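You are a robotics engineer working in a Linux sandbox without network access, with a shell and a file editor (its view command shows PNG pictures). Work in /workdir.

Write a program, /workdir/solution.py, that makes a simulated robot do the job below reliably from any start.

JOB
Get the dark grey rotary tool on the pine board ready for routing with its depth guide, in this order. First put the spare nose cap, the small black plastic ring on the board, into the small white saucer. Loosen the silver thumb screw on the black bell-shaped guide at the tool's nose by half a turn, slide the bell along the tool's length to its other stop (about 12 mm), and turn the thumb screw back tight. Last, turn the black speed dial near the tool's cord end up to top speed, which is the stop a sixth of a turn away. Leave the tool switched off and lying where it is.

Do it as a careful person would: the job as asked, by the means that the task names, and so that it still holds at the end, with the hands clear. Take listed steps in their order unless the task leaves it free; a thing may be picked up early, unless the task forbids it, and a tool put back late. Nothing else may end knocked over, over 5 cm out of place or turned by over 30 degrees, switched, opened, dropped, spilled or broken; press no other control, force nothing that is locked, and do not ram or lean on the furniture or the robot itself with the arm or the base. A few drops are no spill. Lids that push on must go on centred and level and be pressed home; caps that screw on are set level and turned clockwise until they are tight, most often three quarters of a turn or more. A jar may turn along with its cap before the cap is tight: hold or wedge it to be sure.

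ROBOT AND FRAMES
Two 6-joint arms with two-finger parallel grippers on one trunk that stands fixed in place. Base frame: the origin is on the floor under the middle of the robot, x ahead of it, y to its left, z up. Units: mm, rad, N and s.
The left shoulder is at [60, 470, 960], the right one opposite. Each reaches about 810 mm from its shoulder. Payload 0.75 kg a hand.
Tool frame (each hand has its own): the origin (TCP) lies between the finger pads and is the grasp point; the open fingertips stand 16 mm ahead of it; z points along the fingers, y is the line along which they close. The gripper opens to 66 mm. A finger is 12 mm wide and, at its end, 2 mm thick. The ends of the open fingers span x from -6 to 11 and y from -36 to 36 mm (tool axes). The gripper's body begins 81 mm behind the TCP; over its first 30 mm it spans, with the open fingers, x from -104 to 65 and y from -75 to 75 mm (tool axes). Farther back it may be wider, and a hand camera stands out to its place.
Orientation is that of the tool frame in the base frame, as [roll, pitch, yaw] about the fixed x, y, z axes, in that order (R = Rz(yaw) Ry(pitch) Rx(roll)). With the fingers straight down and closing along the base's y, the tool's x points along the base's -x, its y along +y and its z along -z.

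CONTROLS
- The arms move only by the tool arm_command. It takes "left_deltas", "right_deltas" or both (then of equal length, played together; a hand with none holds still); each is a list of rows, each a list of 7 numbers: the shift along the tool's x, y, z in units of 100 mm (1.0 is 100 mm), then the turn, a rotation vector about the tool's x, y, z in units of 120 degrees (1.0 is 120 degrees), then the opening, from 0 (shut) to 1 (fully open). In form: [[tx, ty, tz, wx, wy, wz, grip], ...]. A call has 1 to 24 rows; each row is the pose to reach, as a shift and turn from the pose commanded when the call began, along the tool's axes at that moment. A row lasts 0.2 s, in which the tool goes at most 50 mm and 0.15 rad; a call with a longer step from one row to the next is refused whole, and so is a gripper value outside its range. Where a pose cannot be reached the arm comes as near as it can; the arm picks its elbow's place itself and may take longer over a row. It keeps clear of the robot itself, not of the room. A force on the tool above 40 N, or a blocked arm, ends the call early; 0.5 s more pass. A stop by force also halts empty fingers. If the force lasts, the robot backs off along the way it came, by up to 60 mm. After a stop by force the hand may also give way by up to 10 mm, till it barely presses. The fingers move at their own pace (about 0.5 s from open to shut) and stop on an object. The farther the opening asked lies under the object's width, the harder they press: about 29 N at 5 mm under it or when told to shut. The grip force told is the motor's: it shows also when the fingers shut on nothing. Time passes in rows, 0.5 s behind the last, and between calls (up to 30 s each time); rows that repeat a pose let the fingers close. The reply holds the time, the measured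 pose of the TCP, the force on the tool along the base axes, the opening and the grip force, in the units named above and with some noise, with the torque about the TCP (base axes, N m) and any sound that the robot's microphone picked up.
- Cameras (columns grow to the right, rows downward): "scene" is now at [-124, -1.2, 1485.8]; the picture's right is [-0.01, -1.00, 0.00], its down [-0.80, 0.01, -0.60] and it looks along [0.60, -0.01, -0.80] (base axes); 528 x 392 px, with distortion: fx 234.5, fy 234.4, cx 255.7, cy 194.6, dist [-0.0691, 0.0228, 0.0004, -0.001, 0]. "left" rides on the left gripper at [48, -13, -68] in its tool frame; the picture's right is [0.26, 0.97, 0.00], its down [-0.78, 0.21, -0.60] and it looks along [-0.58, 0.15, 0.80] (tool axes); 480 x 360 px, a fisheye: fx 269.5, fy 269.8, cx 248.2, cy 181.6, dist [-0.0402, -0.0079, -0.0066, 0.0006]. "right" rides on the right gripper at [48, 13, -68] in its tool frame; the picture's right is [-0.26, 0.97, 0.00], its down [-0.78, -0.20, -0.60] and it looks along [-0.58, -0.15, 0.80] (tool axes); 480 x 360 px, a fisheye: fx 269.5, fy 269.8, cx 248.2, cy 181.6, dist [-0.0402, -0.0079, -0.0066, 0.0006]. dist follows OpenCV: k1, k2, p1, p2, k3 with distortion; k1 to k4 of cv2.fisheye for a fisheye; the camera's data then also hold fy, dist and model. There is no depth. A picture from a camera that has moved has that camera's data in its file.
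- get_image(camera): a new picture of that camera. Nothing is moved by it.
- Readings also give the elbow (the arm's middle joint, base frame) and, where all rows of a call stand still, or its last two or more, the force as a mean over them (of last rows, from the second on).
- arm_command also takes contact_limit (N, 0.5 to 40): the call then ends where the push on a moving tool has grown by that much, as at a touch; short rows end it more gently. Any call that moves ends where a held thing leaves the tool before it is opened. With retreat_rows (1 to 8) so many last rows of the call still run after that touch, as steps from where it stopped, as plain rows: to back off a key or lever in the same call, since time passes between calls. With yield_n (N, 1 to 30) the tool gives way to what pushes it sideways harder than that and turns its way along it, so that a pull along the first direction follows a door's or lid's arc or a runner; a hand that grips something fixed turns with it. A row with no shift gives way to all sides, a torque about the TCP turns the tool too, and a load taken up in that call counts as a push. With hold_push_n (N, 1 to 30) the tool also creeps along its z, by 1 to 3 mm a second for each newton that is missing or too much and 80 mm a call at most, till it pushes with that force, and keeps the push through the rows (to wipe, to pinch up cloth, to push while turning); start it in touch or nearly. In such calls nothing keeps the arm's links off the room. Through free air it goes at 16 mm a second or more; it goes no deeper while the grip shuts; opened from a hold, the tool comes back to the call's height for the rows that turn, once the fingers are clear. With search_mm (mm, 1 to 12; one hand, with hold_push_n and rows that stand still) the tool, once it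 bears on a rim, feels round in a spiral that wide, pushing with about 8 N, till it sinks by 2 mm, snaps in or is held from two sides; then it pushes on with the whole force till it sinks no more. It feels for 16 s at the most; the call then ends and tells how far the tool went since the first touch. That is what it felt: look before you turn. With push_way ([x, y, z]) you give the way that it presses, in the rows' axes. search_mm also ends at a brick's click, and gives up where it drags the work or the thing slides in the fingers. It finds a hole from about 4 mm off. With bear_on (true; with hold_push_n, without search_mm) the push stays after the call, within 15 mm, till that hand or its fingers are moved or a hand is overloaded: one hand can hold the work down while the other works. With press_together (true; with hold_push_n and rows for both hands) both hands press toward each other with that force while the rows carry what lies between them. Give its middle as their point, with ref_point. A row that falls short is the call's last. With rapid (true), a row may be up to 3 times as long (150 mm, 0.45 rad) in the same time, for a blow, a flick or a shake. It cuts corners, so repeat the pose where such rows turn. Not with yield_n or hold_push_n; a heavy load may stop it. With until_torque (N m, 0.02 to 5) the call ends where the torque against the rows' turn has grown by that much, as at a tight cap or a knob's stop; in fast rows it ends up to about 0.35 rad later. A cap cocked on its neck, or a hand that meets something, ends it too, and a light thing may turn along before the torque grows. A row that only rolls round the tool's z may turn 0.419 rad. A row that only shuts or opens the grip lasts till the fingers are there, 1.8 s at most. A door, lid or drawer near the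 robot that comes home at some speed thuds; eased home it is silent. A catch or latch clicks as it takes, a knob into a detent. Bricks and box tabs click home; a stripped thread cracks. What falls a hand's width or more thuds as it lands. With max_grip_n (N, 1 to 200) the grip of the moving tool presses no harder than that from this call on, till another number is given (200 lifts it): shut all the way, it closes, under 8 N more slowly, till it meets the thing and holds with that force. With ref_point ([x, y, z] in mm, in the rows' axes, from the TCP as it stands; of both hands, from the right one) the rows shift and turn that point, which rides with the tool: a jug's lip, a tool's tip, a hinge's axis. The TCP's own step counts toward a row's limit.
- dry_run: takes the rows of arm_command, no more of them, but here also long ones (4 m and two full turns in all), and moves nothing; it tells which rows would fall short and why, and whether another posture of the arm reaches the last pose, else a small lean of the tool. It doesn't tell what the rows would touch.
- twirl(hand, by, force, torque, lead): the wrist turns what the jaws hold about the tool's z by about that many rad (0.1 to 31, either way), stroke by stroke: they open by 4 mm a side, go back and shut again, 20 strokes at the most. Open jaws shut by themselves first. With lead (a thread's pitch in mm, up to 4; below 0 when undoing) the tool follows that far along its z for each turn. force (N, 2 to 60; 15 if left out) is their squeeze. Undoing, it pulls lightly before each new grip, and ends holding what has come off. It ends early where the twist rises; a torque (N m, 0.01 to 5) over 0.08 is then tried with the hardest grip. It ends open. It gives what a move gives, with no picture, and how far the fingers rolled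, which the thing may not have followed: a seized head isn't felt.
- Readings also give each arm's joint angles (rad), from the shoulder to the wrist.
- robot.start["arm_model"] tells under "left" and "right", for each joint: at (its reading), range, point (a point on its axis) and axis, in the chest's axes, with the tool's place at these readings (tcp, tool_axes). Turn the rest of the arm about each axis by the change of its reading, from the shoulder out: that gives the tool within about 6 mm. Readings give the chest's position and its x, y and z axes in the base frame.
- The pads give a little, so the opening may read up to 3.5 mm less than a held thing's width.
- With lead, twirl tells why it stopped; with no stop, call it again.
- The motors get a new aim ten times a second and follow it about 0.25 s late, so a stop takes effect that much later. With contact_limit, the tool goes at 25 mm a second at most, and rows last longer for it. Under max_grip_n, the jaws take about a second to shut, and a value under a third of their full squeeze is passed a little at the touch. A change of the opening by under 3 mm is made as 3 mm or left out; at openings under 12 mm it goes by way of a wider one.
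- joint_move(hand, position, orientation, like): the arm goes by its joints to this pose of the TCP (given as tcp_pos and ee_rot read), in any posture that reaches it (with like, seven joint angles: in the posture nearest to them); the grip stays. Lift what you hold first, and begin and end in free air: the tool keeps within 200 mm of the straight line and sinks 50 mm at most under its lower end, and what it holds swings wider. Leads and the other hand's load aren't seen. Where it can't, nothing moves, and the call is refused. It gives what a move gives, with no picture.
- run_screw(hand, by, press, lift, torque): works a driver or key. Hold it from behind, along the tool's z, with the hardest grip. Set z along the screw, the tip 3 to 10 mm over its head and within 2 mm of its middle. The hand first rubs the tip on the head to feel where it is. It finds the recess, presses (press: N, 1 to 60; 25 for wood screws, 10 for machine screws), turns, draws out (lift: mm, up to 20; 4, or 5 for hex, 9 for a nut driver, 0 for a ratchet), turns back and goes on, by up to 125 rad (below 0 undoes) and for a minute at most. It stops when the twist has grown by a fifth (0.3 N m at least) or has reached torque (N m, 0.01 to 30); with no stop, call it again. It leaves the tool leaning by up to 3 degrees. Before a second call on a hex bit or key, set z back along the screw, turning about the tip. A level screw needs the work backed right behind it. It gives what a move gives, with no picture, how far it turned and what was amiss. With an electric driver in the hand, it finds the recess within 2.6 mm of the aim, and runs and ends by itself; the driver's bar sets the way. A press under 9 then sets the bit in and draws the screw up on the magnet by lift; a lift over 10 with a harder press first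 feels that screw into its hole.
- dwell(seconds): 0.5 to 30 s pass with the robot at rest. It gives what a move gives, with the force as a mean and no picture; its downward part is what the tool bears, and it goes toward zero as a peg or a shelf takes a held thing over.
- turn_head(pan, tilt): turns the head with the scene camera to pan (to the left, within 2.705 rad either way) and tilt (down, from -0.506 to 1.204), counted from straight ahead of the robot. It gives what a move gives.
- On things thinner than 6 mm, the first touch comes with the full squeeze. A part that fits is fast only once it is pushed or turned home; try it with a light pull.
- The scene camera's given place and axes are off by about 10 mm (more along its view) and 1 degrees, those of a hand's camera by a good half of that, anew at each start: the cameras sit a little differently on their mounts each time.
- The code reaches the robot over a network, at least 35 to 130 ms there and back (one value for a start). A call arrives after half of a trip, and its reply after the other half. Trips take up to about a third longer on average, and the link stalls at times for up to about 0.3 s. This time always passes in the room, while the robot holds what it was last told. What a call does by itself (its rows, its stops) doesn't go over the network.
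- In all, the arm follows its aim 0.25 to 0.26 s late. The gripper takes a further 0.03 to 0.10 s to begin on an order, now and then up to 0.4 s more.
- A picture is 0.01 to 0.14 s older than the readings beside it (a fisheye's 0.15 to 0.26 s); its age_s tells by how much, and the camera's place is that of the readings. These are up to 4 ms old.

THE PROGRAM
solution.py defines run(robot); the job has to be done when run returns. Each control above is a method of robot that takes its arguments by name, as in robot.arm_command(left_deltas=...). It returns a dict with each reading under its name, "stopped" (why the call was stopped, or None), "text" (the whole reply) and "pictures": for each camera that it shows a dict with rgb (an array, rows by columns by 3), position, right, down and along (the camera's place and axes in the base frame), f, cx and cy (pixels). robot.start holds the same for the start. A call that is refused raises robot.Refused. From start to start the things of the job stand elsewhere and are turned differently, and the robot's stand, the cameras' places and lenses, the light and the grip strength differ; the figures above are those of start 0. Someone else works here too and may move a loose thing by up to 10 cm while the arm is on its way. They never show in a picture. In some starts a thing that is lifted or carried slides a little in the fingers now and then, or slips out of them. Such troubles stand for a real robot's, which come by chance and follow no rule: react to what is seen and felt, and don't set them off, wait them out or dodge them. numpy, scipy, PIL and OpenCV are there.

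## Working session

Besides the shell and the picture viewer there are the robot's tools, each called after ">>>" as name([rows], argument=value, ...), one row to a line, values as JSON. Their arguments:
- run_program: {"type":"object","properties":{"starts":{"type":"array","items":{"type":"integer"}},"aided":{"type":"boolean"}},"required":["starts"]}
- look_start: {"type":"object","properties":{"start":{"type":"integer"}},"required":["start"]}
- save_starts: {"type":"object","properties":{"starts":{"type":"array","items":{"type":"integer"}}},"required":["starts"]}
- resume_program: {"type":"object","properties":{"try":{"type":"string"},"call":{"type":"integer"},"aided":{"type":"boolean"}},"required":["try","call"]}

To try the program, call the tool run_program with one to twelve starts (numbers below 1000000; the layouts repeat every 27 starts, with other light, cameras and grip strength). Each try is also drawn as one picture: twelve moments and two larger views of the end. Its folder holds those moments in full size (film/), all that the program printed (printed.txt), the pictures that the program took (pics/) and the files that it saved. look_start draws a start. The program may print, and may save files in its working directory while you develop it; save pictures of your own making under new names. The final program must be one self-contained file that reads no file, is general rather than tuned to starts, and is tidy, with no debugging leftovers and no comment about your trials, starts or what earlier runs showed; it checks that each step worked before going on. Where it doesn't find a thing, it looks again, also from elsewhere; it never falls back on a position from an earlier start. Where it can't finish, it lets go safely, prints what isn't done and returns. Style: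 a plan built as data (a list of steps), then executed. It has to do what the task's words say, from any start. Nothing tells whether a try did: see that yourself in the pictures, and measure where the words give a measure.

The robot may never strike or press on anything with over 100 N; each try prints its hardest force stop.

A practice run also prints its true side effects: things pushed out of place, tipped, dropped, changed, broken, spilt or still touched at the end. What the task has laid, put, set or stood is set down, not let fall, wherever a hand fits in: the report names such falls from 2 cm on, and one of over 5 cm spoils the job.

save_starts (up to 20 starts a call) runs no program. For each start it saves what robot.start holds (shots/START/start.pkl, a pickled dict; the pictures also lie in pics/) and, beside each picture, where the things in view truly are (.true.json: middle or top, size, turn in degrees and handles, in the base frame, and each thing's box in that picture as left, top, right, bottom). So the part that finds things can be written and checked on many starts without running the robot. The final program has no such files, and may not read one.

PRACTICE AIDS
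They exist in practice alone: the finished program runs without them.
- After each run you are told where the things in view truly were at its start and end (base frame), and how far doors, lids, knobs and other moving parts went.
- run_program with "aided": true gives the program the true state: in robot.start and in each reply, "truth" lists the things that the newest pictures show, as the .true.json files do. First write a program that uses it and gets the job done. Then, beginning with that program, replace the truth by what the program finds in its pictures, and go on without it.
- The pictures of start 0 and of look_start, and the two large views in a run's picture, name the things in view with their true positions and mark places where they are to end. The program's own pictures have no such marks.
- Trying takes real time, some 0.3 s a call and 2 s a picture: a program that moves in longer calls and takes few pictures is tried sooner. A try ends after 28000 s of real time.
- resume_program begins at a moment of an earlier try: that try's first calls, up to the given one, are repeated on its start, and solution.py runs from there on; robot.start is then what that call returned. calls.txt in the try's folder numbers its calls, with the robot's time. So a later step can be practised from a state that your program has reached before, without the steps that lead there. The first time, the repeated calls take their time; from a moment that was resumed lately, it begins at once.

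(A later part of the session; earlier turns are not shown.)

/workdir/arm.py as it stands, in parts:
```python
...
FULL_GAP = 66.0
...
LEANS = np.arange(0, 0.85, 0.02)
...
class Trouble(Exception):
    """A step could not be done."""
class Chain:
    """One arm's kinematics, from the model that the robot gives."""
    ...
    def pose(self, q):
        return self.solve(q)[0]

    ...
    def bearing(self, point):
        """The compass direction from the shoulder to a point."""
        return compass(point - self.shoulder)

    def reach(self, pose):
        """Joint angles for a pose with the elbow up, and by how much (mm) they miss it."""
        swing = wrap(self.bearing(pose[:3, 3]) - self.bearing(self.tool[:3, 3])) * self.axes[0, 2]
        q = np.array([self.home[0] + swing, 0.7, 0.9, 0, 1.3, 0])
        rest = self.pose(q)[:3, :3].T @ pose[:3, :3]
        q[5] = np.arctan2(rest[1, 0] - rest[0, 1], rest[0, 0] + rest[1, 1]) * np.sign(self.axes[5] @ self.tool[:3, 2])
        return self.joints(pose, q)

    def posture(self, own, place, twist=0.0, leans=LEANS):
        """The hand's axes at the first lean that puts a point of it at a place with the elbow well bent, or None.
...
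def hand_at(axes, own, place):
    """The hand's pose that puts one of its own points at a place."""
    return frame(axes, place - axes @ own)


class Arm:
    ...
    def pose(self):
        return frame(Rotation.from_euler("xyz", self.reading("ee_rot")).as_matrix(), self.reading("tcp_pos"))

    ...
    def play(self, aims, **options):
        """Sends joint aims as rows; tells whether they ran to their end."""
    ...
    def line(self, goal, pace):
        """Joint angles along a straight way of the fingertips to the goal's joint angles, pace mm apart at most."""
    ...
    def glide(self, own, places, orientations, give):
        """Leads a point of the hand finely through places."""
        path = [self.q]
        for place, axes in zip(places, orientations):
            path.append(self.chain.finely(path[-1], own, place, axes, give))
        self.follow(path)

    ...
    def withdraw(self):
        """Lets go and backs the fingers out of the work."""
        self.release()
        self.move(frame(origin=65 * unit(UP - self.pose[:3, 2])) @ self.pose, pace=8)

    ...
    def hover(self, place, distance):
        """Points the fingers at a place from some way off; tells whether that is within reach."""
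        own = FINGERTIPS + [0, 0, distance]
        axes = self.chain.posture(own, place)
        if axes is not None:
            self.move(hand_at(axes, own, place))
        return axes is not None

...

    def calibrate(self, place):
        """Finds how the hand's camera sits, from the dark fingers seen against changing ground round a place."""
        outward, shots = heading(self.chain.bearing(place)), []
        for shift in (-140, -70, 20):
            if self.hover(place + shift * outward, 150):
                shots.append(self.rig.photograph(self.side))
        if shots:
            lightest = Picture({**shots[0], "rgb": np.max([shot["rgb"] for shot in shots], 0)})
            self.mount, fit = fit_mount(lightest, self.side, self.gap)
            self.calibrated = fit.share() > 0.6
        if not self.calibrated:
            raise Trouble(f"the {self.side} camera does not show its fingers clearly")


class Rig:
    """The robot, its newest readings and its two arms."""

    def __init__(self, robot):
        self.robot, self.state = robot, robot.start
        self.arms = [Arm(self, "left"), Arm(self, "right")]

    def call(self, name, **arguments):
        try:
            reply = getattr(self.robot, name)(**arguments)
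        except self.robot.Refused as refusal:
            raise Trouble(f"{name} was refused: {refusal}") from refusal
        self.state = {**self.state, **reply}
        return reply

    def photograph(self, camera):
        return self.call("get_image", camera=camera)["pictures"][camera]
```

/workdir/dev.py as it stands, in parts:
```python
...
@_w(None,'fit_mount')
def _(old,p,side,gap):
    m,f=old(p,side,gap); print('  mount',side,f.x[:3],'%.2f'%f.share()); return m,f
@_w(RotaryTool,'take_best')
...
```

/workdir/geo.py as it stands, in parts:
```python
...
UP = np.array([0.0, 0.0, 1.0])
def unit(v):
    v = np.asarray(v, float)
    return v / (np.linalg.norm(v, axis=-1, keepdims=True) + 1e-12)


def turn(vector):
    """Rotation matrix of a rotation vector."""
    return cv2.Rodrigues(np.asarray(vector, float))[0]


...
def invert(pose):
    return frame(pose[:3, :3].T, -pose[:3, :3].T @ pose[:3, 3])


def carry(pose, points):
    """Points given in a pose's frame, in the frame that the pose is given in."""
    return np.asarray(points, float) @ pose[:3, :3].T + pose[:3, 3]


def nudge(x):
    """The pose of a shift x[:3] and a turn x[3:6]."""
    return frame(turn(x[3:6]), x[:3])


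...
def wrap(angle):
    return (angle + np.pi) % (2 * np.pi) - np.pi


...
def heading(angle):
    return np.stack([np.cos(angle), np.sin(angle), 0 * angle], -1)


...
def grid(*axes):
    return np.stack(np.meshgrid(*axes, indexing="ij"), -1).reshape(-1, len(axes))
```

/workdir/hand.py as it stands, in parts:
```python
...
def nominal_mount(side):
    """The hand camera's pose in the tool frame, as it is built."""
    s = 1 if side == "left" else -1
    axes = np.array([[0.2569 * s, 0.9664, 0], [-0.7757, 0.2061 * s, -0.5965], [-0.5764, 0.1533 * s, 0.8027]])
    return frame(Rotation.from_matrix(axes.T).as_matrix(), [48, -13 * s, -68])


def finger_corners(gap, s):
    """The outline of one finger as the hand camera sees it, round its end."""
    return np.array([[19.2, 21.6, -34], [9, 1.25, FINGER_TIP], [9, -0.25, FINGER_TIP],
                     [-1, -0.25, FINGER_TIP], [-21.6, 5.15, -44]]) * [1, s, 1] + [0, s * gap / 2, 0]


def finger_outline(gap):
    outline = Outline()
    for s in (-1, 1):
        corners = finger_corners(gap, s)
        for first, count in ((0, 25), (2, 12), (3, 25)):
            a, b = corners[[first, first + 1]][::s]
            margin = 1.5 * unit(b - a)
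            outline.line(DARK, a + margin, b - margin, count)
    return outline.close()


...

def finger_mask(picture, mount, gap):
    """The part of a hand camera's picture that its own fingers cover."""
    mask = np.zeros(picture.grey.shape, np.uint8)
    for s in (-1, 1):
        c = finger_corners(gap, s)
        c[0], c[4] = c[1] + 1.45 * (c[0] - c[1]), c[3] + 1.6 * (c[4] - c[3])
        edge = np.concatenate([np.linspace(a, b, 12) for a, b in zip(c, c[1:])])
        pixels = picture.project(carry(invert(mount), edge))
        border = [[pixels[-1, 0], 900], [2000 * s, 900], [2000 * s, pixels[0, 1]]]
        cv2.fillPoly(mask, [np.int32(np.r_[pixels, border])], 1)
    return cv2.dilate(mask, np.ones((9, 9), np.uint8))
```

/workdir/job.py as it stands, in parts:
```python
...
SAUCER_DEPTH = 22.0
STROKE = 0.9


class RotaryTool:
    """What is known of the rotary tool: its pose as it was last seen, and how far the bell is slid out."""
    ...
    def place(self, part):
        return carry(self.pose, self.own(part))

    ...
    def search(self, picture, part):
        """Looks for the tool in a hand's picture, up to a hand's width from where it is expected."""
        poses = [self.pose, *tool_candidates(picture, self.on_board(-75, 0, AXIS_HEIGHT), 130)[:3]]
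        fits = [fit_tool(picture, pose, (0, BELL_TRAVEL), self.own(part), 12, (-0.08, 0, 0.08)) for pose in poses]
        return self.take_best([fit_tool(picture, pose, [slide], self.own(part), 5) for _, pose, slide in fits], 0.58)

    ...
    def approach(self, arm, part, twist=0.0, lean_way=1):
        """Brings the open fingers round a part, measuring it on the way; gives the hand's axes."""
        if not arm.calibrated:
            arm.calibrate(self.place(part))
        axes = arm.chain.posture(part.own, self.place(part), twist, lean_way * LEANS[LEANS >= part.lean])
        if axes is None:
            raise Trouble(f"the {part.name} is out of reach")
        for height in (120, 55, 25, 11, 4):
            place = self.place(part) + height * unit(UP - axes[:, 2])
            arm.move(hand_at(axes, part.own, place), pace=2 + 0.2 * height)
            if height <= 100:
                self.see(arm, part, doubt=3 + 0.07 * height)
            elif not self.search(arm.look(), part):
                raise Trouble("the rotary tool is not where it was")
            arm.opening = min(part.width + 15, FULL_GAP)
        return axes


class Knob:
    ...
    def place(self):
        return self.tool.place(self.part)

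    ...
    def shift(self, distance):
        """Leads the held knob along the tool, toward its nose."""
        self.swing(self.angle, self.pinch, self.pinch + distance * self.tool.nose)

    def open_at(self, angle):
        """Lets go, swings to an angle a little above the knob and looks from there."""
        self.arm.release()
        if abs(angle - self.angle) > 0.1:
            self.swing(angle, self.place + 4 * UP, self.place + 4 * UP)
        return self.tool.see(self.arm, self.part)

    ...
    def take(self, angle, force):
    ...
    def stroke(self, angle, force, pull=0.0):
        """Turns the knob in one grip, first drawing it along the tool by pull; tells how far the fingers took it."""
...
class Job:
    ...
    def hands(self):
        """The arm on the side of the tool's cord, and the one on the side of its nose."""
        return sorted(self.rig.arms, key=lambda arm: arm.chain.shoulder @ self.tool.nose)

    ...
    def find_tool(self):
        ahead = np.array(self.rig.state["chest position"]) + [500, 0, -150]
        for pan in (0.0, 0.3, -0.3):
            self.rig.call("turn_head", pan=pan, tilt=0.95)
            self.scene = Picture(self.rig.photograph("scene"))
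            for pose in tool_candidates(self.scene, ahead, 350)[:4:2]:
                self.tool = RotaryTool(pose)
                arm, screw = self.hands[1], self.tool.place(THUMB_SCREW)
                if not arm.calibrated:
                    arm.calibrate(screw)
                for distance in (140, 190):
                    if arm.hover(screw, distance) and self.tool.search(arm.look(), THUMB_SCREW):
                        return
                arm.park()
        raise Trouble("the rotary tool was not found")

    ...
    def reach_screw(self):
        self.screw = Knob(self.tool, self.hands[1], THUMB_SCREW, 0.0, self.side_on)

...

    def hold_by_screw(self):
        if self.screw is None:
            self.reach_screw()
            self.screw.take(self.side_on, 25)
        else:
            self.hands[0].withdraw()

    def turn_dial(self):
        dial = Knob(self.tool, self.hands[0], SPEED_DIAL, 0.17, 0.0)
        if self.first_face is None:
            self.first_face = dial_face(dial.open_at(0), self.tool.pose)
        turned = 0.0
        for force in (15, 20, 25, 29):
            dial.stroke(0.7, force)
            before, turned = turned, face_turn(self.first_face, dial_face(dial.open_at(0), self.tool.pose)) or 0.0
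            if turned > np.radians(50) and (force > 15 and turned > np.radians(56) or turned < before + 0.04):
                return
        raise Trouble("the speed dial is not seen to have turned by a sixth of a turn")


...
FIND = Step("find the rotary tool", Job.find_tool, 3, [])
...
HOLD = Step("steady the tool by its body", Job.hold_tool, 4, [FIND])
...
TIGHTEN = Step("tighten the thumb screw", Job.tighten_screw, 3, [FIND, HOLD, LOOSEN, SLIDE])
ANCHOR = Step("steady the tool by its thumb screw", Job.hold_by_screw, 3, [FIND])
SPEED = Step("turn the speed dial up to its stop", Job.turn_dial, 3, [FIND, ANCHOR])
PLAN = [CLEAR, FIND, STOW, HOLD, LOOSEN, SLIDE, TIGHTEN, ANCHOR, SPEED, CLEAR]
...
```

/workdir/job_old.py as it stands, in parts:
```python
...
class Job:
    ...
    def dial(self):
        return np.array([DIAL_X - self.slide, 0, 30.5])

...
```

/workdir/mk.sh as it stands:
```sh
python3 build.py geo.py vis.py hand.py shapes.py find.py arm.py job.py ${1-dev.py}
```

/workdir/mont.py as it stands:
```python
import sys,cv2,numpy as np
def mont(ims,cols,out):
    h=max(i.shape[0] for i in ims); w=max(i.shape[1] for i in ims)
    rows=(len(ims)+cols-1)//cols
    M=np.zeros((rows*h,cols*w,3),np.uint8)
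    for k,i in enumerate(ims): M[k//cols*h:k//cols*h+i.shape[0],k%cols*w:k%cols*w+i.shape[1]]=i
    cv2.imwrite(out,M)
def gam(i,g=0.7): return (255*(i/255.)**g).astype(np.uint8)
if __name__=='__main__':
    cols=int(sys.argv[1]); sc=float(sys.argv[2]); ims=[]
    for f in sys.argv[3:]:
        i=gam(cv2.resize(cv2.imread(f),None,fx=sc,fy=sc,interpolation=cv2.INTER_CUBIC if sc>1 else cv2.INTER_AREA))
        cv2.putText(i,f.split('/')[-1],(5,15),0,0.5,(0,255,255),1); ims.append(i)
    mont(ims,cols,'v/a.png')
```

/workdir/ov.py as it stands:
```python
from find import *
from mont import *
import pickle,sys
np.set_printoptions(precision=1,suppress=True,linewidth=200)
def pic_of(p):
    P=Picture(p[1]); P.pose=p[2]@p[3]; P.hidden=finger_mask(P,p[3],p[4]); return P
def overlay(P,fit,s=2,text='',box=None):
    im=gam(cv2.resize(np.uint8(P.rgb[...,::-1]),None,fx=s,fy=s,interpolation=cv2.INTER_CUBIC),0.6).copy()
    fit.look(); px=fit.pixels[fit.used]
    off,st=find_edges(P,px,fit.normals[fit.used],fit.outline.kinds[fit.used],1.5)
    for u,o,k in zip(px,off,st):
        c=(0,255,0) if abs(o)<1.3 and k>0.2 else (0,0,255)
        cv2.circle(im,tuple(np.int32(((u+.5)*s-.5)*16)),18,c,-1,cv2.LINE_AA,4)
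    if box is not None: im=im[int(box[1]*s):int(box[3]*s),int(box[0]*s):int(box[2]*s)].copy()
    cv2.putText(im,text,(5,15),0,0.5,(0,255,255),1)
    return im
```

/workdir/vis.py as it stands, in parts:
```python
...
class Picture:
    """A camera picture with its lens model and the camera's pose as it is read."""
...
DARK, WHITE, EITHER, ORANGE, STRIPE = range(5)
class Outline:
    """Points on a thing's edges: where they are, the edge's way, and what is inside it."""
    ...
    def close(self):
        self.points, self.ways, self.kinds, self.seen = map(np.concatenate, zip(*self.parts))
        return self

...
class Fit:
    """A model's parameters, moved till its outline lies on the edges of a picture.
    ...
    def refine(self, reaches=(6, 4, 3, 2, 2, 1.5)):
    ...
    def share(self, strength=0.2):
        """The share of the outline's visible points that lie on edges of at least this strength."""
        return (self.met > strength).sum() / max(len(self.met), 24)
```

>>> run_program(starts=[32,2,39,10,31,7], aided=true)

```text
start 32: the program ran to its end; ended at 53 s after 40 calls; force stops 0; side effects: none; picture: runs/025_start32/film.png
truly, at the start (base frame, mm): nose cap middle [515.0, -76.0, 786.0], turned 90.0 degrees; oil saucer middle [369.0, 29.0, 794.0], turned 174.0 degrees; depth guide bell middle [460.0, 10.0, 812.0], slid to -0.0 (shut 0.0, open 12.0); rotary tool speed dial middle [460.0, 173.0, 835.0], turned to 120.0 degrees (shut 0.0, open 180.0); rotary tool power switch middle [460.0, 139.0, 834.0], slid to 0.0 (shut 0.0, open 13.0); rotary tool middle [460.0, 136.0, 805.0], turned -180.0 degrees; depth guide middle [460.0, 29.0, 808.0], turned -180.0 degrees; pine board middle [437.0, 83.0, 769.0], turned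 104.0 degrees; collet wrench middle [410.0, -87.0, 780.0], turned 99.0 degrees; spiral cutting bit middle [459.0, -58.0, 780.0], turned 163.0 degrees; disc grinding stone middle [478.0, -84.0, 785.0], turned -74.0 degrees
truly, at the end (base frame, mm): nose cap middle [515.0, -76.0, 786.0], turned 90.0 degrees; oil saucer middle [369.0, 29.0, 794.0], turned 174.0 degrees; depth guide bell middle [460.0, 10.0, 812.0], slid to -0.0 (shut 0.0, open 12.0); rotary tool speed dial middle [460.0, 173.0, 835.0], turned to 120.0 degrees (shut 0.0, open 180.0); rotary tool power switch middle [460.0, 139.0, 834.0], slid to 0.0 (shut 0.0, open 13.0); rotary tool middle [460.0, 136.0, 805.0], turned -180.0 degrees; collet wrench middle [410.0, -87.0, 780.0], turned 99.0 degrees; pine board middle [437.0, 83.0, 769.0], turned 104.0 degrees; sanding block middle [690.0, 440.0, 775.0], turned 170.0 degrees; wire brush wheel middle [700.0, -428.0, 784.0], turned 90.0 degrees
truly, parts that move: depth guide bell slides from 0 (shut) to 12 (open) mm: -0 at the start, -0 to -0 on the way, -0 at the end; rotary tool speed dial turns from 0 (shut) to 180 (open) degrees: 120 at the start, 120 to 120 on the way, 120 at the end; rotary tool power switch slides from 0 (shut) to 13 (open) mm: 0 at the start, 0 to 0 on the way, 0 at the end; depth guide thumb screw turns from 0 (shut) to 180 (open) degrees: 0 at the start, 0 to 0 on the way, 0 at the end; shaft lock button slides from 0 (shut) to 3 (open) mm: -0 at the start, -0 to -0 on the way, -0 at the end
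................................................................................................................................................................................................................................................................................................................................................................................................................................................................................................................................................................................................................................................................................................................................................................................................................................................................................................................................................................................................................................................................................................................................................................................................................................................................................................................................................................................................................................................................................................................................................................................................................................................................................................................................................................................................................................................................................................................................................................................................................................................................................................................................................................................................................................................................................................................................................................................................................................................................................................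...................................................................................................

start 2: the program ran to its end; ended at 53 s after 40 calls; force stops 0; side effects: none; picture: runs/025_start2/film.png
truly, at the start (base frame, mm): nose cap middle [565.0, -126.0, 786.0], turned 90.0 degrees; oil saucer middle [405.0, 92.0, 794.0], turned 151.0 degrees; depth guide bell middle [510.0, -40.0, 812.0], slid to -0.0 (shut 0.0, open 12.0); rotary tool speed dial middle [510.0, 123.0, 835.0], turned to 120.0 degrees (shut 0.0, open 180.0); rotary tool power switch middle [510.0, 89.0, 834.0], slid to 0.0 (shut 0.0, open 13.0); collet wrench middle [460.0, -137.0, 780.0], turned 99.0 degrees; rotary tool middle [510.0, 86.0, 805.0], turned -180.0 degrees; spiral cutting bit middle [509.0, -108.0, 780.0], turned 163.0 degrees; depth guide middle [510.0, -21.0, 808.0], turned -180.0 degrees; disc grinding stone middle [528.0, -134.0, 785.0], turned -74.0 degrees; pine board middle [487.0, 33.0, 769.0], turned 104.0 degrees
truly, at the end (base frame, mm): nose cap middle [565.0, -126.0, 786.0], turned 90.0 degrees; oil saucer middle [405.0, 92.0, 794.0], turned 151.0 degrees; depth guide thumb screw middle [510.0, -23.0, 838.0], turned to 0.0 degrees (shut 0.0, open 180.0); depth guide bell middle [510.0, -40.0, 812.0], slid to -0.0 (shut 0.0, open 12.0); rotary tool speed dial middle [510.0, 123.0, 835.0], turned to 120.0 degrees (shut 0.0, open 180.0); collet wrench middle [460.0, -137.0, 780.0], turned 99.0 degrees; rotary tool power switch middle [510.0, 89.0, 834.0], slid to 0.0 (shut 0.0, open 13.0); disc grinding stone middle [528.0, -134.0, 785.0], turned -74.0 degrees; rotary tool middle [510.0, 86.0, 805.0], turned -180.0 degrees
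truly, parts that move: depth guide bell slides from 0 (shut) to 12 (open) mm: -0 at the start, -0 to -0 on the way, -0 at the end; rotary tool speed dial turns from 0 (shut) to 180 (open) degrees: 120 at the start, 120 to 120 on the way, 120 at the end; rotary tool power switch slides from 0 (shut) to 13 (open) mm: 0 at the start, 0 to 0 on the way, 0 at the end; depth guide thumb screw turns from 0 (shut) to 180 (open) degrees: 0 at the start, 0 to 0 on the way, 0 at the end; shaft lock button slides from 0 (shut) to 3 (open) mm: -0 at the start, -0 to -0 on the way, -0 at the end
..................................................................................................................................................................................................................................................................................................................................................................................................................................................................................................................................................................................................................................................................................................................................................................................................................................................................................................................................................................................................................................................................................................................................................................................................................................................................................................................................................................................................................................................................................................................................................................................................................................................................................................................................................................................................................................................................................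.................................................................................................................................................................................................................................................................................................................................................................................................................................................................................................................................................................................................................................................................................................................

start 39: the program ran to its end; ended at 55 s after 41 calls; force stops 0; side effects: none; picture: runs/025_start39/film.png
truly, at the start (base frame, mm): nose cap middle [565.0, -76.0, 786.0], turned 90.0 degrees; oil saucer middle [412.0, 87.0, 794.0], turned -102.0 degrees; depth guide bell middle [510.0, 10.0, 812.0], slid to -0.0 (shut 0.0, open 12.0); rotary tool speed dial middle [510.0, 173.0, 835.0], turned to 120.0 degrees (shut 0.0, open 180.0); rotary tool power switch middle [510.0, 139.0, 834.0], slid to 0.0 (shut 0.0, open 13.0); rotary tool middle [510.0, 136.0, 805.0], turned -180.0 degrees; pine board middle [487.0, 83.0, 769.0], turned 104.0 degrees; depth guide middle [510.0, 29.0, 808.0], turned -180.0 degrees; rotary tool plug middle [735.0, -550.0, 808.0], turned 90.0 degrees; spiral cutting bit middle [509.0, -58.0, 780.0], turned 163.0 degrees; collet wrench middle [460.0, -87.0, 780.0], turned 99.0 degrees
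truly, at the end (base frame, mm): nose cap middle [565.0, -76.0, 786.0], turned 90.0 degrees; oil saucer middle [412.0, 87.0, 794.0], turned -102.0 degrees; depth guide bell middle [510.0, 10.0, 812.0], slid to -0.0 (shut 0.0, open 12.0); rotary tool speed dial middle [510.0, 173.0, 835.0], turned to 120.0 degrees (shut 0.0, open 180.0); rotary tool power switch middle [510.0, 139.0, 834.0], slid to 0.0 (shut 0.0, open 13.0); rotary tool middle [510.0, 136.0, 805.0], turned -180.0 degrees; pine board middle [487.0, 83.0, 769.0], turned 104.0 degrees
truly, parts that move: depth guide bell slides from 0 (shut) to 12 (open) mm: -0 at the start, -0 to -0 on the way, -0 at the end; rotary tool speed dial turns from 0 (shut) to 180 (open) degrees: 120 at the start, 120 to 120 on the way, 120 at the end; rotary tool power switch slides from 0 (shut) to 13 (open) mm: 0 at the start, 0 to 0 on the way, 0 at the end; depth guide thumb screw turns from 0 (shut) to 180 (open) degrees: 0 at the start, 0 to 0 on the way, 0 at the end; shaft lock button slides from 0 (shut) to 3 (open) mm: -0 at the start, -0 to -0 on the way, -0 at the end
....................................................................................................................................................................................................................................................................................................................................................................................................................................................................................................................................................................................................................................................................................................................................................................................................................................................................................................................................................................................................................................................................................................................................................................................................................................................................................................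...............................................................................................................................................................................................................................................................................................................................................................................................................................................................................................................................................................................................................................................................................................................................................................................................................................................................................................................................................................................................................................................................................................................................................................................................................................................................................................

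start 10: the program ran to its end; ended at 49 s after 40 calls; force stops 0; side effects: none; picture: runs/025_start10/film.png
truly, at the start (base frame, mm): nose cap middle [565.0, -26.0, 786.0], turned 90.0 degrees; oil saucer middle [424.0, 107.0, 794.0], turned 174.0 degrees; depth guide thumb screw middle [510.0, 77.0, 838.0], turned to 0.0 degrees (shut 0.0, open 180.0); depth guide bell middle [510.0, 60.0, 812.0], slid to -0.0 (shut 0.0, open 12.0); rotary tool speed dial middle [510.0, 223.0, 835.0], turned to 120.0 degrees (shut 0.0, open 180.0); rotary tool power switch middle [510.0, 189.0, 834.0], slid to 0.0 (shut 0.0, open 13.0); rotary tool middle [510.0, 186.0, 805.0], turned -180.0 degrees; collet wrench middle [460.0, -37.0, 780.0], turned 99.0 degrees; shaft lock button middle [510.0, 106.0, 825.0], slid to -0.0 (shut 0.0, open 3.0); spiral cutting bit middle [509.0, -8.0, 780.0], turned 163.0 degrees; disc grinding stone middle [528.0, -34.0, 785.0], turned -74.0 degrees; pine board middle [487.0, 133.0, 769.0], turned 104.0 degrees; depth guide middle [510.0, 79.0, 808.0], turned -180.0 degrees; polishing compound block middle [740.0, 350.0, 771.0], turned 96.0 degrees; sanding block middle [740.0, 490.0, 775.0], turned 170.0 degrees
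truly, at the end (base frame, mm): nose cap middle [565.0, -26.0, 786.0], turned 90.0 degrees; oil saucer middle [424.0, 107.0, 794.0], turned 174.0 degrees; depth guide bell middle [510.0, 60.0, 812.0], slid to -0.0 (shut 0.0, open 12.0); rotary tool speed dial middle [510.0, 223.0, 835.0], turned to 120.0 degrees (shut 0.0, open 180.0); rotary tool power switch middle [510.0, 189.0, 834.0], slid to 0.0 (shut 0.0, open 13.0); rotary tool middle [510.0, 186.0, 805.0], turned -180.0 degrees; pine board middle [487.0, 133.0, 769.0], turned 104.0 degrees; depth guide middle [510.0, 79.0, 808.0], turned -180.0 degrees
truly, parts that move: depth guide thumb screw turns from 0 (shut) to 180 (open) degrees: 0 at the start, 0 to 0 on the way, 0 at the end; depth guide bell slides from 0 (shut) to 12 (open) mm: -0 at the start, -0 to -0 on the way, -0 at the end; rotary tool speed dial turns from 0 (shut) to 180 (open) degrees: 120 at the start, 120 to 120 on the way, 120 at the end; rotary tool power switch slides from 0 (shut) to 13 (open) mm: 0 at the start, 0 to 0 on the way, 0 at the end; shaft lock button slides from 0 (shut) to 3 (open) mm: -0 at the start, -0 to -0 on the way, -0 at the end
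................................................................................................................................................................................................................................................................................................................................................................................................................................................................................................................................................................................................................................................................................................................................................................................................................................................................................................................................................................................................................................................................................................................................................................................................................................................................................................................................................................................................................................................................................................................................................................................................................................................................................................................................................................................................................................................................................................................................................................................................................................................................................................................................................................................................................................................................................................................................................................................................................................................................................................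...................................................................................................

start 31: the program ran to its end; ended at 53 s after 40 calls; force stops 0; side effects: none; picture: runs/025_start31/film.png
truly, at the start (base frame, mm): nose cap middle [565.0, -76.0, 786.0], turned 90.0 degrees; oil saucer middle [411.0, 139.0, 794.0], turned -1.0 degrees; depth guide bell middle [510.0, 10.0, 812.0], slid to -0.0 (shut 0.0, open 12.0); rotary tool speed dial middle [510.0, 173.0, 835.0], turned to 120.0 degrees (shut 0.0, open 180.0); rotary tool power switch middle [510.0, 139.0, 834.0], slid to 0.0 (shut 0.0, open 13.0); rotary tool middle [510.0, 136.0, 805.0], turned -180.0 degrees; pine board middle [487.0, 83.0, 769.0], turned 104.0 degrees; depth guide middle [510.0, 29.0, 808.0], turned -180.0 degrees; spiral cutting bit middle [509.0, -58.0, 780.0], turned 163.0 degrees; collet wrench middle [460.0, -87.0, 780.0], turned 99.0 degrees; disc grinding stone middle [528.0, -84.0, 785.0], turned -74.0 degrees; polishing compound block middle [740.0, 300.0, 771.0], turned 96.0 degrees
truly, at the end (base frame, mm): nose cap middle [565.0, -76.0, 786.0], turned 90.0 degrees; oil saucer middle [411.0, 139.0, 794.0], turned -1.0 degrees; depth guide bell middle [510.0, 10.0, 812.0], slid to -0.0 (shut 0.0, open 12.0); rotary tool speed dial middle [510.0, 173.0, 835.0], turned to 120.0 degrees (shut 0.0, open 180.0); rotary tool power switch middle [510.0, 139.0, 834.0], slid to 0.0 (shut 0.0, open 13.0); rotary tool middle [510.0, 136.0, 805.0], turned -180.0 degrees; collet wrench middle [460.0, -87.0, 780.0], turned 99.0 degrees; pine board middle [487.0, 83.0, 769.0], turned 104.0 degrees
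truly, parts that move: depth guide bell slides from 0 (shut) to 12 (open) mm: -0 at the start, -0 to -0 on the way, -0 at the end; rotary tool speed dial turns from 0 (shut) to 180 (open) degrees: 120 at the start, 120 to 120 on the way, 120 at the end; rotary tool power switch slides from 0 (shut) to 13 (open) mm: 0 at the start, 0 to 0 on the way, 0 at the end; depth guide thumb screw turns from 0 (shut) to 180 (open) degrees: 0 at the start, 0 to 0 on the way, 0 at the end; shaft lock button slides from 0 (shut) to 3 (open) mm: -0 at the start, -0 to -0 on the way, -0 at the end
..................................................................................................................................................................................................................................................................................................................................................................................................................................................................................................................................................................................................................................................................................................................................................................................................................................................................................................................................................................................................................................................................................................................................................................................................................................................................................................................................................................................................................................................................................................................................................................................................................................................................................................................................................................................................................................................................................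.................................................................................................................................................................................................................................................................................................................................................................................................................................................................................................................................................................................................................................................................................................................

start 7: the program ran to its end; ended at 52 s after 40 calls; force stops 0; side effects: none; picture: runs/025_start7/film.png
truly, at the start (base frame, mm): nose cap middle [565.0, -26.0, 786.0], turned 90.0 degrees; oil saucer middle [444.0, 16.0, 794.0], turned -2.0 degrees; depth guide bell middle [510.0, 61.0, 812.0], slid to -0.0 (shut 0.0, open 12.0); rotary tool speed dial middle [510.0, 223.0, 835.0], turned to 120.0 degrees (shut 0.0, open 180.0); rotary tool power switch middle [510.0, 189.0, 834.0], slid to 0.0 (shut 0.0, open 13.0); collet wrench middle [460.0, -37.0, 780.0], turned 99.0 degrees; rotary tool middle [510.0, 186.0, 805.0], turned -180.0 degrees; spiral cutting bit middle [509.0, -8.0, 780.0], turned 163.0 degrees; disc grinding stone middle [528.0, -34.0, 785.0], turned -74.0 degrees; pine board middle [487.0, 133.0, 769.0], turned 104.0 degrees; depth guide middle [510.0, 79.0, 808.0], turned -180.0 degrees; polishing compound block middle [740.0, 350.0, 771.0], turned 96.0 degrees
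truly, at the end (base frame, mm): nose cap middle [565.0, -26.0, 786.0], turned 90.0 degrees; oil saucer middle [444.0, 16.0, 794.0], turned -2.0 degrees; depth guide bell middle [510.0, 61.0, 812.0], slid to -0.0 (shut 0.0, open 12.0); rotary tool speed dial middle [510.0, 223.0, 835.0], turned to 120.0 degrees (shut 0.0, open 180.0); rotary tool power switch middle [510.0, 189.0, 834.0], slid to 0.0 (shut 0.0, open 13.0); rotary tool middle [510.0, 186.0, 805.0], turned -180.0 degrees; pine board middle [487.0, 133.0, 769.0], turned 104.0 degrees; depth guide middle [510.0, 79.0, 808.0], turned -180.0 degrees
truly, parts that move: depth guide bell slides from 0 (shut) to 12 (open) mm: -0 at the start, -0 to -0 on the way, -0 at the end; rotary tool speed dial turns from 0 (shut) to 180 (open) degrees: 120 at the start, 120 to 120 on the way, 120 at the end; rotary tool power switch slides from 0 (shut) to 13 (open) mm: 0 at the start, 0 to 0 on the way, 0 at the end; depth guide thumb screw turns from 0 (shut) to 180 (open) degrees: 0 at the start, 0 to 0 on the way, 0 at the end; shaft lock button slides from 0 (shut) to 3 (open) mm: -0 at the start, -0 to -0 on the way, -0 at the end
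................................................................................................................................................................................................................................................................................................................................................................................................................................................................................................................................................................................................................................................................................................................................................................................................................................................................................................................................................................................................................................................................................................................................................................................................................................................................................................................................................................................................................................................................................................................................................................................................................................................................................................................................................................................................................................................................................................................................................................................................................................................................................................................................................................................................................................................................................................................................................................................................................................................................................................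...................................................................................................
```

```bash
cd /workdir; cat > cm2.py <<'E'
from ov import *
ims=[]
for st in (32,2,39,10,31,7):
    pics,_,hist=pickle.load(open(f'runs/025_start{st}/log.pkl','rb'))
    for side in ('right','left'):
        ps=[p for p in pics if p[0]==side]
        L=[np.log(cv2.GaussianBlur(np.float32(p[1]['rgb']),(0,0),0.7)+15) for p in ps[3:]]
        d=L[2]-L[0]; med=np.median(d[:120],(0,1)); c=np.linalg.norm(d-med,axis=2)
        print(st,side,[p[4] for p in ps[3:]],(med*100),'noise %.3f'%np.median(c[:120]),'move',np.linalg.norm(ps[3][2][:3,3]-ps[5][2][:3,3]).round(2))
        if side=='right' or st in (32,7): ims.append(cv2.resize(np.uint8(255*(1-np.tanh(c/0.25)))[...,None].repeat(3,2),None,fx=0.7,fy=0.7,interpolation=cv2.INTER_AREA))
mont(ims,4,'v/a.png')
E
python3 cm2.py
```

```text
32 right [65.9, 35.9, 13.0, 65.5] [3.1 3.1 3.1] noise 0.023 move 0.81
32 left [65.9, 35.9, 13.0, 65.9] [-4.1 -4.1 -4.1] noise 0.018 move 0.46
2 right [65.9, 35.9, 13.0, 65.9] [12.1 12.1 12.1] noise 0.027 move 0.95
2 left [65.9, 35.9, 13.0, 65.9] [5.9 6.  6. ] noise 0.046 move 2.24
39 right [66.0, 36.0, 12.9, 66.0] [-3.8 -3.8 -3.8] noise 0.028 move 1.4
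39 left [66.0, 36.0, 12.9, 65.6] [-7.2 -7.2 -7.2] noise 0.026 move 1.43
10 right [66.1, 36.0, 12.9, 65.8] [-3.  -3.  -2.9] noise 0.041 move 1.63
10 left [66.1, 36.0, 12.9, 66.1] [-3.2 -3.2 -3.1] noise 0.026 move 0.6
31 right [66.0, 36.0, 13.0, 66.0] [-3.6 -3.6 -3.6] noise 0.029 move 1.12
31 left [66.0, 36.0, 13.0, 66.0] [-0.4 -0.4 -0.4] noise 0.025 move 0.83
7 right [66.0, 36.0, 12.9, 65.6] [5.6 5.6 5.6] noise 0.028 move 1.48
7 left [66.0, 36.0, 12.9, 65.6] [0.5 0.4 0.3] noise 0.020 move 0.55
```

View /workdir/v/a.png

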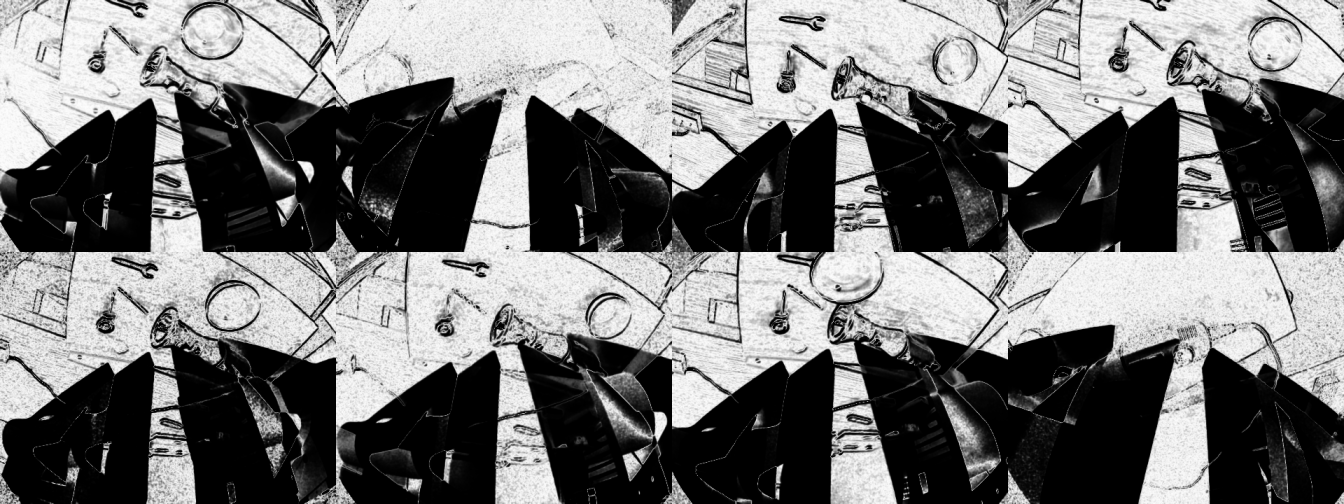

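```bash
cd /workdir; cp hand.py hand_old.py; python3 - <<'E'
s=open('hand.py').read()
i=s.index("def finger_outline"); j=s.index("def finger_mask")
s=s[:i]+'''def finger_outline(wide, narrow):
    """The joint outline of the fingers at two openings."""
    outline = Outline()
    for s in (-1, 1):
        for gap, outer, inner in ((wide, 1.0, 0.2), (narrow, 0.4, 1.0)):
            c = finger_corners(gap, s)
            edges = (c[1] + outer * (c[0] - c[1]), c[1]), (c[2], c[3]), (c[3], c[3] + inner * (c[4] - c[3]))
            for (a, b), count in zip(edges, (25 * outer, 8, 25 * inner)):
                margin = 1.5 * unit(b - a)
                outline.line(DARK, *(a + margin, b - margin)[::s], int(count))
    return outline.close()


def changes(first, second):
    """A picture that is dark where two pictures differ by more than their exposure and a slight shift."""
    a, b = (np.log(cv2.GaussianBlur(np.float32(shot["rgb"]), (0, 0), 0.6) + 15) for shot in (first, second))
    b -= np.median((b - a)[:120])
    near = np.ones((5, 5), np.uint8)
    beyond = np.max([a - cv2.dilate(b, near), cv2.erode(b, near) - a, b - cv2.dilate(a, near), cv2.erode(a, near) - b], 0)
    alike = np.exp(-np.linalg.norm(np.maximum(beyond, 0), axis=2) / 0.3)
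    return Picture({**first, "rgb": np.dstack([200 * alike] * 3)})


def fit_mount(side, shots, gaps):
    """The hand camera's pose in the tool frame, from two pictures that differ in the fingers' opening alone."""
    outline = finger_outline(*gaps)
    fit = Fit(changes(*shots), lambda x: (invert(nominal_mount(side) @ nudge(x)), outline),
              np.zeros(6), [3.5, 3.5, 6, 0.007, 0.007, 0.007])
    across = np.arange(-12, 12.1, 1.0)
    fit.search(grid(across, across, np.arange(-24, 24.1, 2.0))).refine()
    return nominal_mount(side) @ nudge(fit.x), fit


'''+s[j:]
open('hand.py','w').write(s)
E
cat > cm2.py <<'E'
from ov import *
import hand_old,hand
ims=[]
for st in (32,2,39,10,31,7):
    pics,_,hist=pickle.load(open(f'runs/025_start{st}/log.pkl','rb'))
    for side in ('right','left'):
        ps=[p for p in pics if p[0]==side]
        L=Picture({**ps[0][1],'rgb':np.max([p[1]['rgb'] for p in ps[:3]],0)})
        m0,f0=hand_old.fit_mount(L,side,ps[0][4])
        out=''
        for k in (3,6):
            m,f=fit_mount(side,[ps[k][1],ps[5][1]],[ps[k][4],ps[5][4]])
            out+=' | %s %.2f d %s'%(f.x[:3],f.share(0.5),carry(m@invert(m0),[4,0,12.])-[4,0,12])
        print(st,side,f0.x[:3],'%.2f'%f0.share(),out)
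        if side=='right' and st in (32,2,10) or side=='left' and st==7: ims.append(overlay(f.picture,f,1.3))
mont(ims,2,'v/a.png')
E
python3 cm2.py
```

```text
32 right [ 1.2 -1.8 -0.4] 0.80  | [ 3.8  0.5 -7.6] 0.72 d [ 2.1  2.8 -6.9] | [ 3.8  0.5 -7.8] 0.72 d [ 2.2  2.9 -7.1]
32 left [-1.6 -0.1  0.8] 0.99  | [-2.   0.1  0.6] 0.77 d [-0.  -0.  -0.2] | [-2.   0.1  0.4] 0.77 d [ 0.  -0.1 -0.5]
2 right [-1.2 -6.3 -0. ] 0.92  | [-1.3 -6.1 -0.4] 0.83 d [-0.   0.  -0.5] | [-1.4 -6.1 -0.4] 0.86 d [-0.  -0.  -0.5]
2 left [4.3 2.4 9.8] 0.96  | [4.3 2.4 9.9] 0.72 d [-0.2 -0.1  0. ] | [4.7 2.6 9.8] 0.75 d [-0.1  0.  -0.1]
39 right [-4.4 -2.4 11.5] 0.90  | [-4.9 -2.  10.9] 0.77 d [ 0.1 -0.  -0.7] | [-4.8 -2.  10.9] 0.81 d [ 0.1  0.  -0.7]
39 left [ 1.5  4.  -6.5] 1.00  | [ 2.   4.3 -6.4] 0.82 d [-0.2  0.  -0.1] | [ 2.   4.4 -6.6] 0.75 d [-0.1  0.  -0.2]
10 right [  5.3  -0.2 -11.2] 0.94  | [  5.5   0.1 -11.7] 0.74 d [ 0.   0.1 -0.6] | [  5.4  -0.  -11.3] 0.77 d [-0.1 -0.  -0.3]
10 left [3.9 1.9 0.1] 1.00  | [4.3 1.9 0.3] 0.80 d [-0.1  0.2  0. ] | [4.2 1.9 0.3] 0.81 d [-0.2  0.1  0.1]
31 right [-0.3  0.2 -5.1] 0.97  | [-0.5 -0.1 -4. ] 0.80 d [-0.4 -0.2  1. ] | [-0.6 -0.  -4.2] 0.79 d [-0.3 -0.2  0.9]
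31 left [-1.8  0.  -2.7] 1.00  | [-2.2 -0.2 -1.8] 0.83 d [-0.4 -0.2  0.9] | [-2.2 -0.1 -2.2] 0.85 d [-0.3 -0.3  0.6]
7 right [-0.3 -1.2  1.4] 0.99  | [-0.1 -1.   1. ] 0.75 d [-0.  -0.1 -0.5] | [-0.2 -0.9  1.1] 0.80 d [-0.  -0.1 -0.4]
7 left [-2.8 -2.5 18.7] 1.00  | [-2.6 -2.4 18.5] 0.79 d [-0.   0.  -0.3] | [-2.6 -2.4 18.7] 0.81 d [-0.1  0.  -0.1]
```

View /workdir/v/a.png

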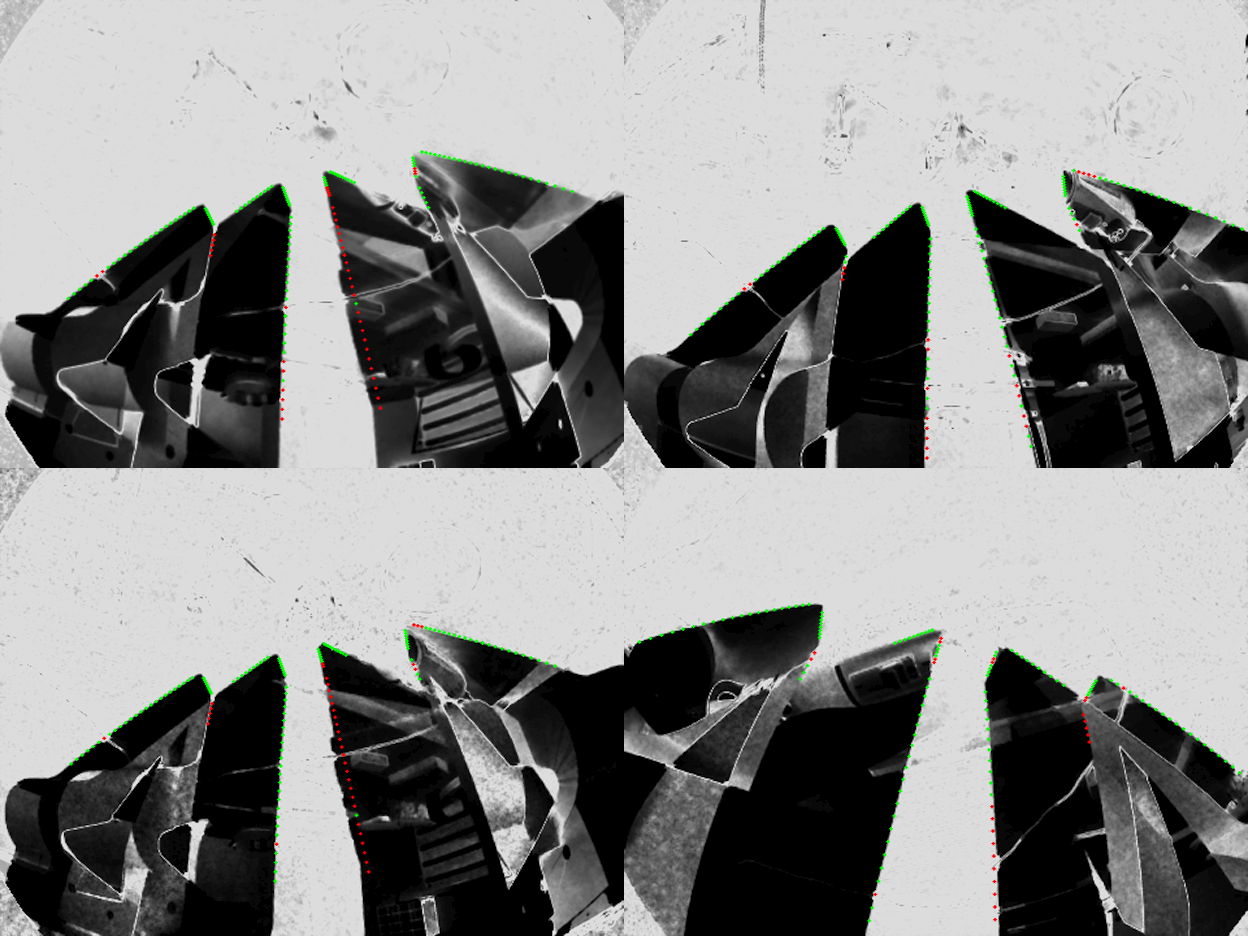

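```bash
cd /workdir; python3 - <<'E'
s=open('hand.py').read()
s=s.replace('''        for gap, outer, inner in ((wide, 1.0, 0.2), (narrow, 0.4, 1.0)):
            c = finger_corners(gap, s)
            edges = (c[1] + outer * (c[0] - c[1]), c[1]), (c[2], c[3]), (c[3], c[3] + inner * (c[4] - c[3]))
            for (a, b), count in zip(edges, (25 * outer, 8, 25 * inner)):
                margin = 1.5 * unit(b - a)
                outline.line(DARK, *(a + margin, b - margin)[::s], int(count))
''','''        w, n = finger_corners(wide, s), finger_corners(narrow, s)
        edges = (*w[0:2], 25), (*w[2:4], 8), (0.4 * n[0] + 0.6 * n[1], n[1], 10), (*n[2:4], 8), (*n[3:5], 25)
        for a, b, count in edges:
            margin = 1.5 * unit(b - a)
            outline.line(DARK, *(a + margin, b - margin)[::s], count)
''').replace("def finger_outline(wide, narrow)","def finger_outline(narrow, wide)")
open('hand.py','w').write(s)
s=open('arm.py').read()
i=s.index("    def calibrate"); j=s.index("class Rig")
s=s[:i]+'''    def shot_at(self, opening):
        self.opening = opening
        self.play([self.aim] * 3)
        return self.rig.photograph(self.side), self.gap

    def calibrate(self, place):
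        """Finds how the hand's camera sits, from its view of the fingers at two openings, near a place."""
        for shift in (-60, -140, 20):
            if not self.calibrated and self.hover(place + shift * heading(self.chain.bearing(place)), 130):
                self.mount, fit = fit_mount(self.side, *zip(self.shot_at(13.0), self.shot_at(FULL_GAP)))
                self.calibrated = fit.share(0.5) > 0.6
        if not self.calibrated:
            raise Trouble(f"the {self.side} camera does not show its fingers clearly")


'''+s[j:]
open('arm.py','w').write(s)
s=open('job.py').read()
s=s.replace('''        if not arm.calibrated:
            arm.calibrate(self.place(part))
''','''        arm.calibrate(self.place(part))
''').replace('''                if not arm.calibrated:
                    arm.calibrate(screw)
''','''                arm.calibrate(screw)
''')
open('job.py','w').write(s)
s=open('dev.py').read()
s=s.replace("def _(old,p,side,gap):\n    m,f=old(p,side,gap); print('  mount',side,f.x[:3],'%.2f'%f.share())","def _(old,side,*a):\n    m,f=old(side,*a); print('  mount',side,f.x[:3],'%.2f'%f.share(0.5))")
open('dev.py','w').write(s)
E
sed -i 's/\[ps\[k\]\[1\],ps\[5\]\[1\]\],\[ps\[k\]\[4\],ps\[5\]\[4\]\]/[ps[5][1],ps[k][1]],[ps[5][4],ps[k][4]]/; s/for k in (3,6)/for k in (6,)/' cm2.py; python3 cm2.py | paste - - 
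cat > k3.py <<'E'
from job import *
import pickle,glob
np.set_printoptions(precision=2,suppress=True,linewidth=200)
st=pickle.load(open(sorted(glob.glob('shots/*/start.pkl'))[0],'rb'))
R,L=Chain(st,'right'),Chain(st,'left'); print(R.limits.T)
for sx,sy in ((510,27),(460,77),(510,-23),(460,27),(510,77),(560,27)):
    for c,pl,f in ((R,[sx,sy+28,809.],-np.pi/2),(L,[sx,sy+125,806.],np.pi/2)):
        pl=np.array(pl); own=np.array([3,0,5.])
        ax=c.posture(own,pl,wrap(f-c.bearing(pl)),-LEANS[LEANS>=0.44])
        print((sx,sy),None if ax is None else ('%.0f'%np.degrees(np.arccos(-ax[2,2])),c.reach(hand_at(ax,own,pl))[0]),end='  ')
    print()
E
python3 k3.py
```

```text
32 right [ 1.2 -1.8 -0.4] 0.80  | [ 3.8  0.5 -7.6] 0.72 d [ 2.2  2.9 -7. ]	32 left [-1.6 -0.1  0.8] 0.99  | [-2.   0.1  0.4] 0.79 d [ 0.  -0.1 -0.4]
2 right [-1.2 -6.3 -0. ] 0.92  | [-1.4 -6.1 -0.4] 0.88 d [-0.  -0.  -0.5]	2 left [4.3 2.4 9.8] 0.96  | [4.8 2.6 9.8] 0.79 d [-0.1  0.  -0.1]
39 right [-4.4 -2.4 11.5] 0.90  | [-4.8 -2.  10.9] 0.81 d [ 0.1  0.  -0.7]	39 left [ 1.5  4.  -6.5] 1.00  | [ 2.   4.2 -6.2] 0.78 d [-0.2  0.1  0.2]
10 right [  5.3  -0.2 -11.2] 0.94  | [  5.4  -0.  -11.3] 0.80 d [-0.1 -0.1 -0.2]	10 left [3.9 1.9 0.1] 1.00  | [4.3 1.9 0.4] 0.86 d [-0.2  0.1  0.2]
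31 right [-0.3  0.2 -5.1] 0.97  | [-0.5  0.  -4.4] 0.83 d [-0.2 -0.2  0.6]	31 left [-1.8  0.  -2.7] 1.00  | [-2.3 -0.1 -2.2] 0.88 d [-0.3 -0.3  0.5]
7 right [-0.3 -1.2  1.4] 0.99  | [-0.2 -0.9  1. ] 0.83 d [-0.  -0.1 -0.5]	7 left [-2.8 -2.5 18.7] 1.00  | [-2.6 -2.4 18.7] 0.85 d [-0.1  0.  -0.1]
[[-2.99 -1.76  0.36 -2.99 -1.77 -2.99]
 [ 2.99  1.16  3.05  2.99  2.14  2.99]]
(510, 27) ('45', array([0.7 , 1.15, 0.68, 0.76, 0.9 , 1.91]))  (510, 27) ('25', array([0.47, 0.74, 1.37, 0.51, 0.9 , 1.74]))  
(460, 77) ('44', array([0.82, 1.15, 0.68, 0.68, 0.84, 2.05]))  (460, 77) ('25', array([0.42, 0.55, 1.72, 0.59, 0.77, 1.58]))  
(510, -23) ('34', array([0.67, 1.03, 0.84, 0.57, 0.95, 1.98]))  (510, -23) ('25', array([0.55, 0.82, 1.21, 0.47, 0.93, 1.87]))  
(460, 27) ('33', array([0.8 , 1.02, 0.86, 0.51, 0.9 , 2.12]))  (460, 27) ('25', array([0.52, 0.61, 1.61, 0.56, 0.77, 1.71]))  
(510, 77) None  (510, 77) ('25', array([0.38, 0.68, 1.48, 0.54, 0.88, 1.62]))  
(560, 27) None  (560, 27) ('25', array([0.43, 0.89, 1.06, 0.47, 1.04, 1.79]))  
```

```bash
cd /workdir; python3 - <<'E'
s=open('job.py').read()
s=s.replace('''    def open_at(self, angle):''','''    def twist(self, angle):
        """Turns the fingers on by a small angle from where they hold the knob."""
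        orientations = [turn(between * UP) @ self.arm.pose[:3, :3] for between in np.linspace(0, angle, 4)[1:]]
        self.arm.glide(self.part.own, [self.pinch] * 3, orientations, self.GIVE)

    def open_at(self, angle):''')
i=s.index("    def hold_by_screw"); j=s.index("    def turn_dial")
s=s[:i]+'''    def hold_by_screw(self):
        if self.screw is None:
            self.reach_screw()
        self.screw.take(0.15, 25)
        self.screw.twist(SNUG)
        self.hands[0].withdraw()

'''+s[j:]
s=s.replace('''            dial.stroke(0.7, force)
''','''            dial.stroke(0.7, force)
            self.screw.twist(SNUG)
''')
s=s.replace("STROKE = 0.9\n","STROKE = 0.9\n# The clockwise twist that keeps the thumb screw tight while a hand steadies the tool by it.\nSNUG = -0.12\n")
s=s.replace("Job.hold_by_screw, 3, [FIND])","Job.hold_by_screw, 3, [FIND, HOLD])").replace("Job.turn_dial, 3, [FIND, ANCHOR])","Job.turn_dial, 3, [FIND, HOLD, ANCHOR])")
open('job.py','w').write(s)
E
sh mk.sh; python3 -c "import solution"
```

```text
(no output)
```

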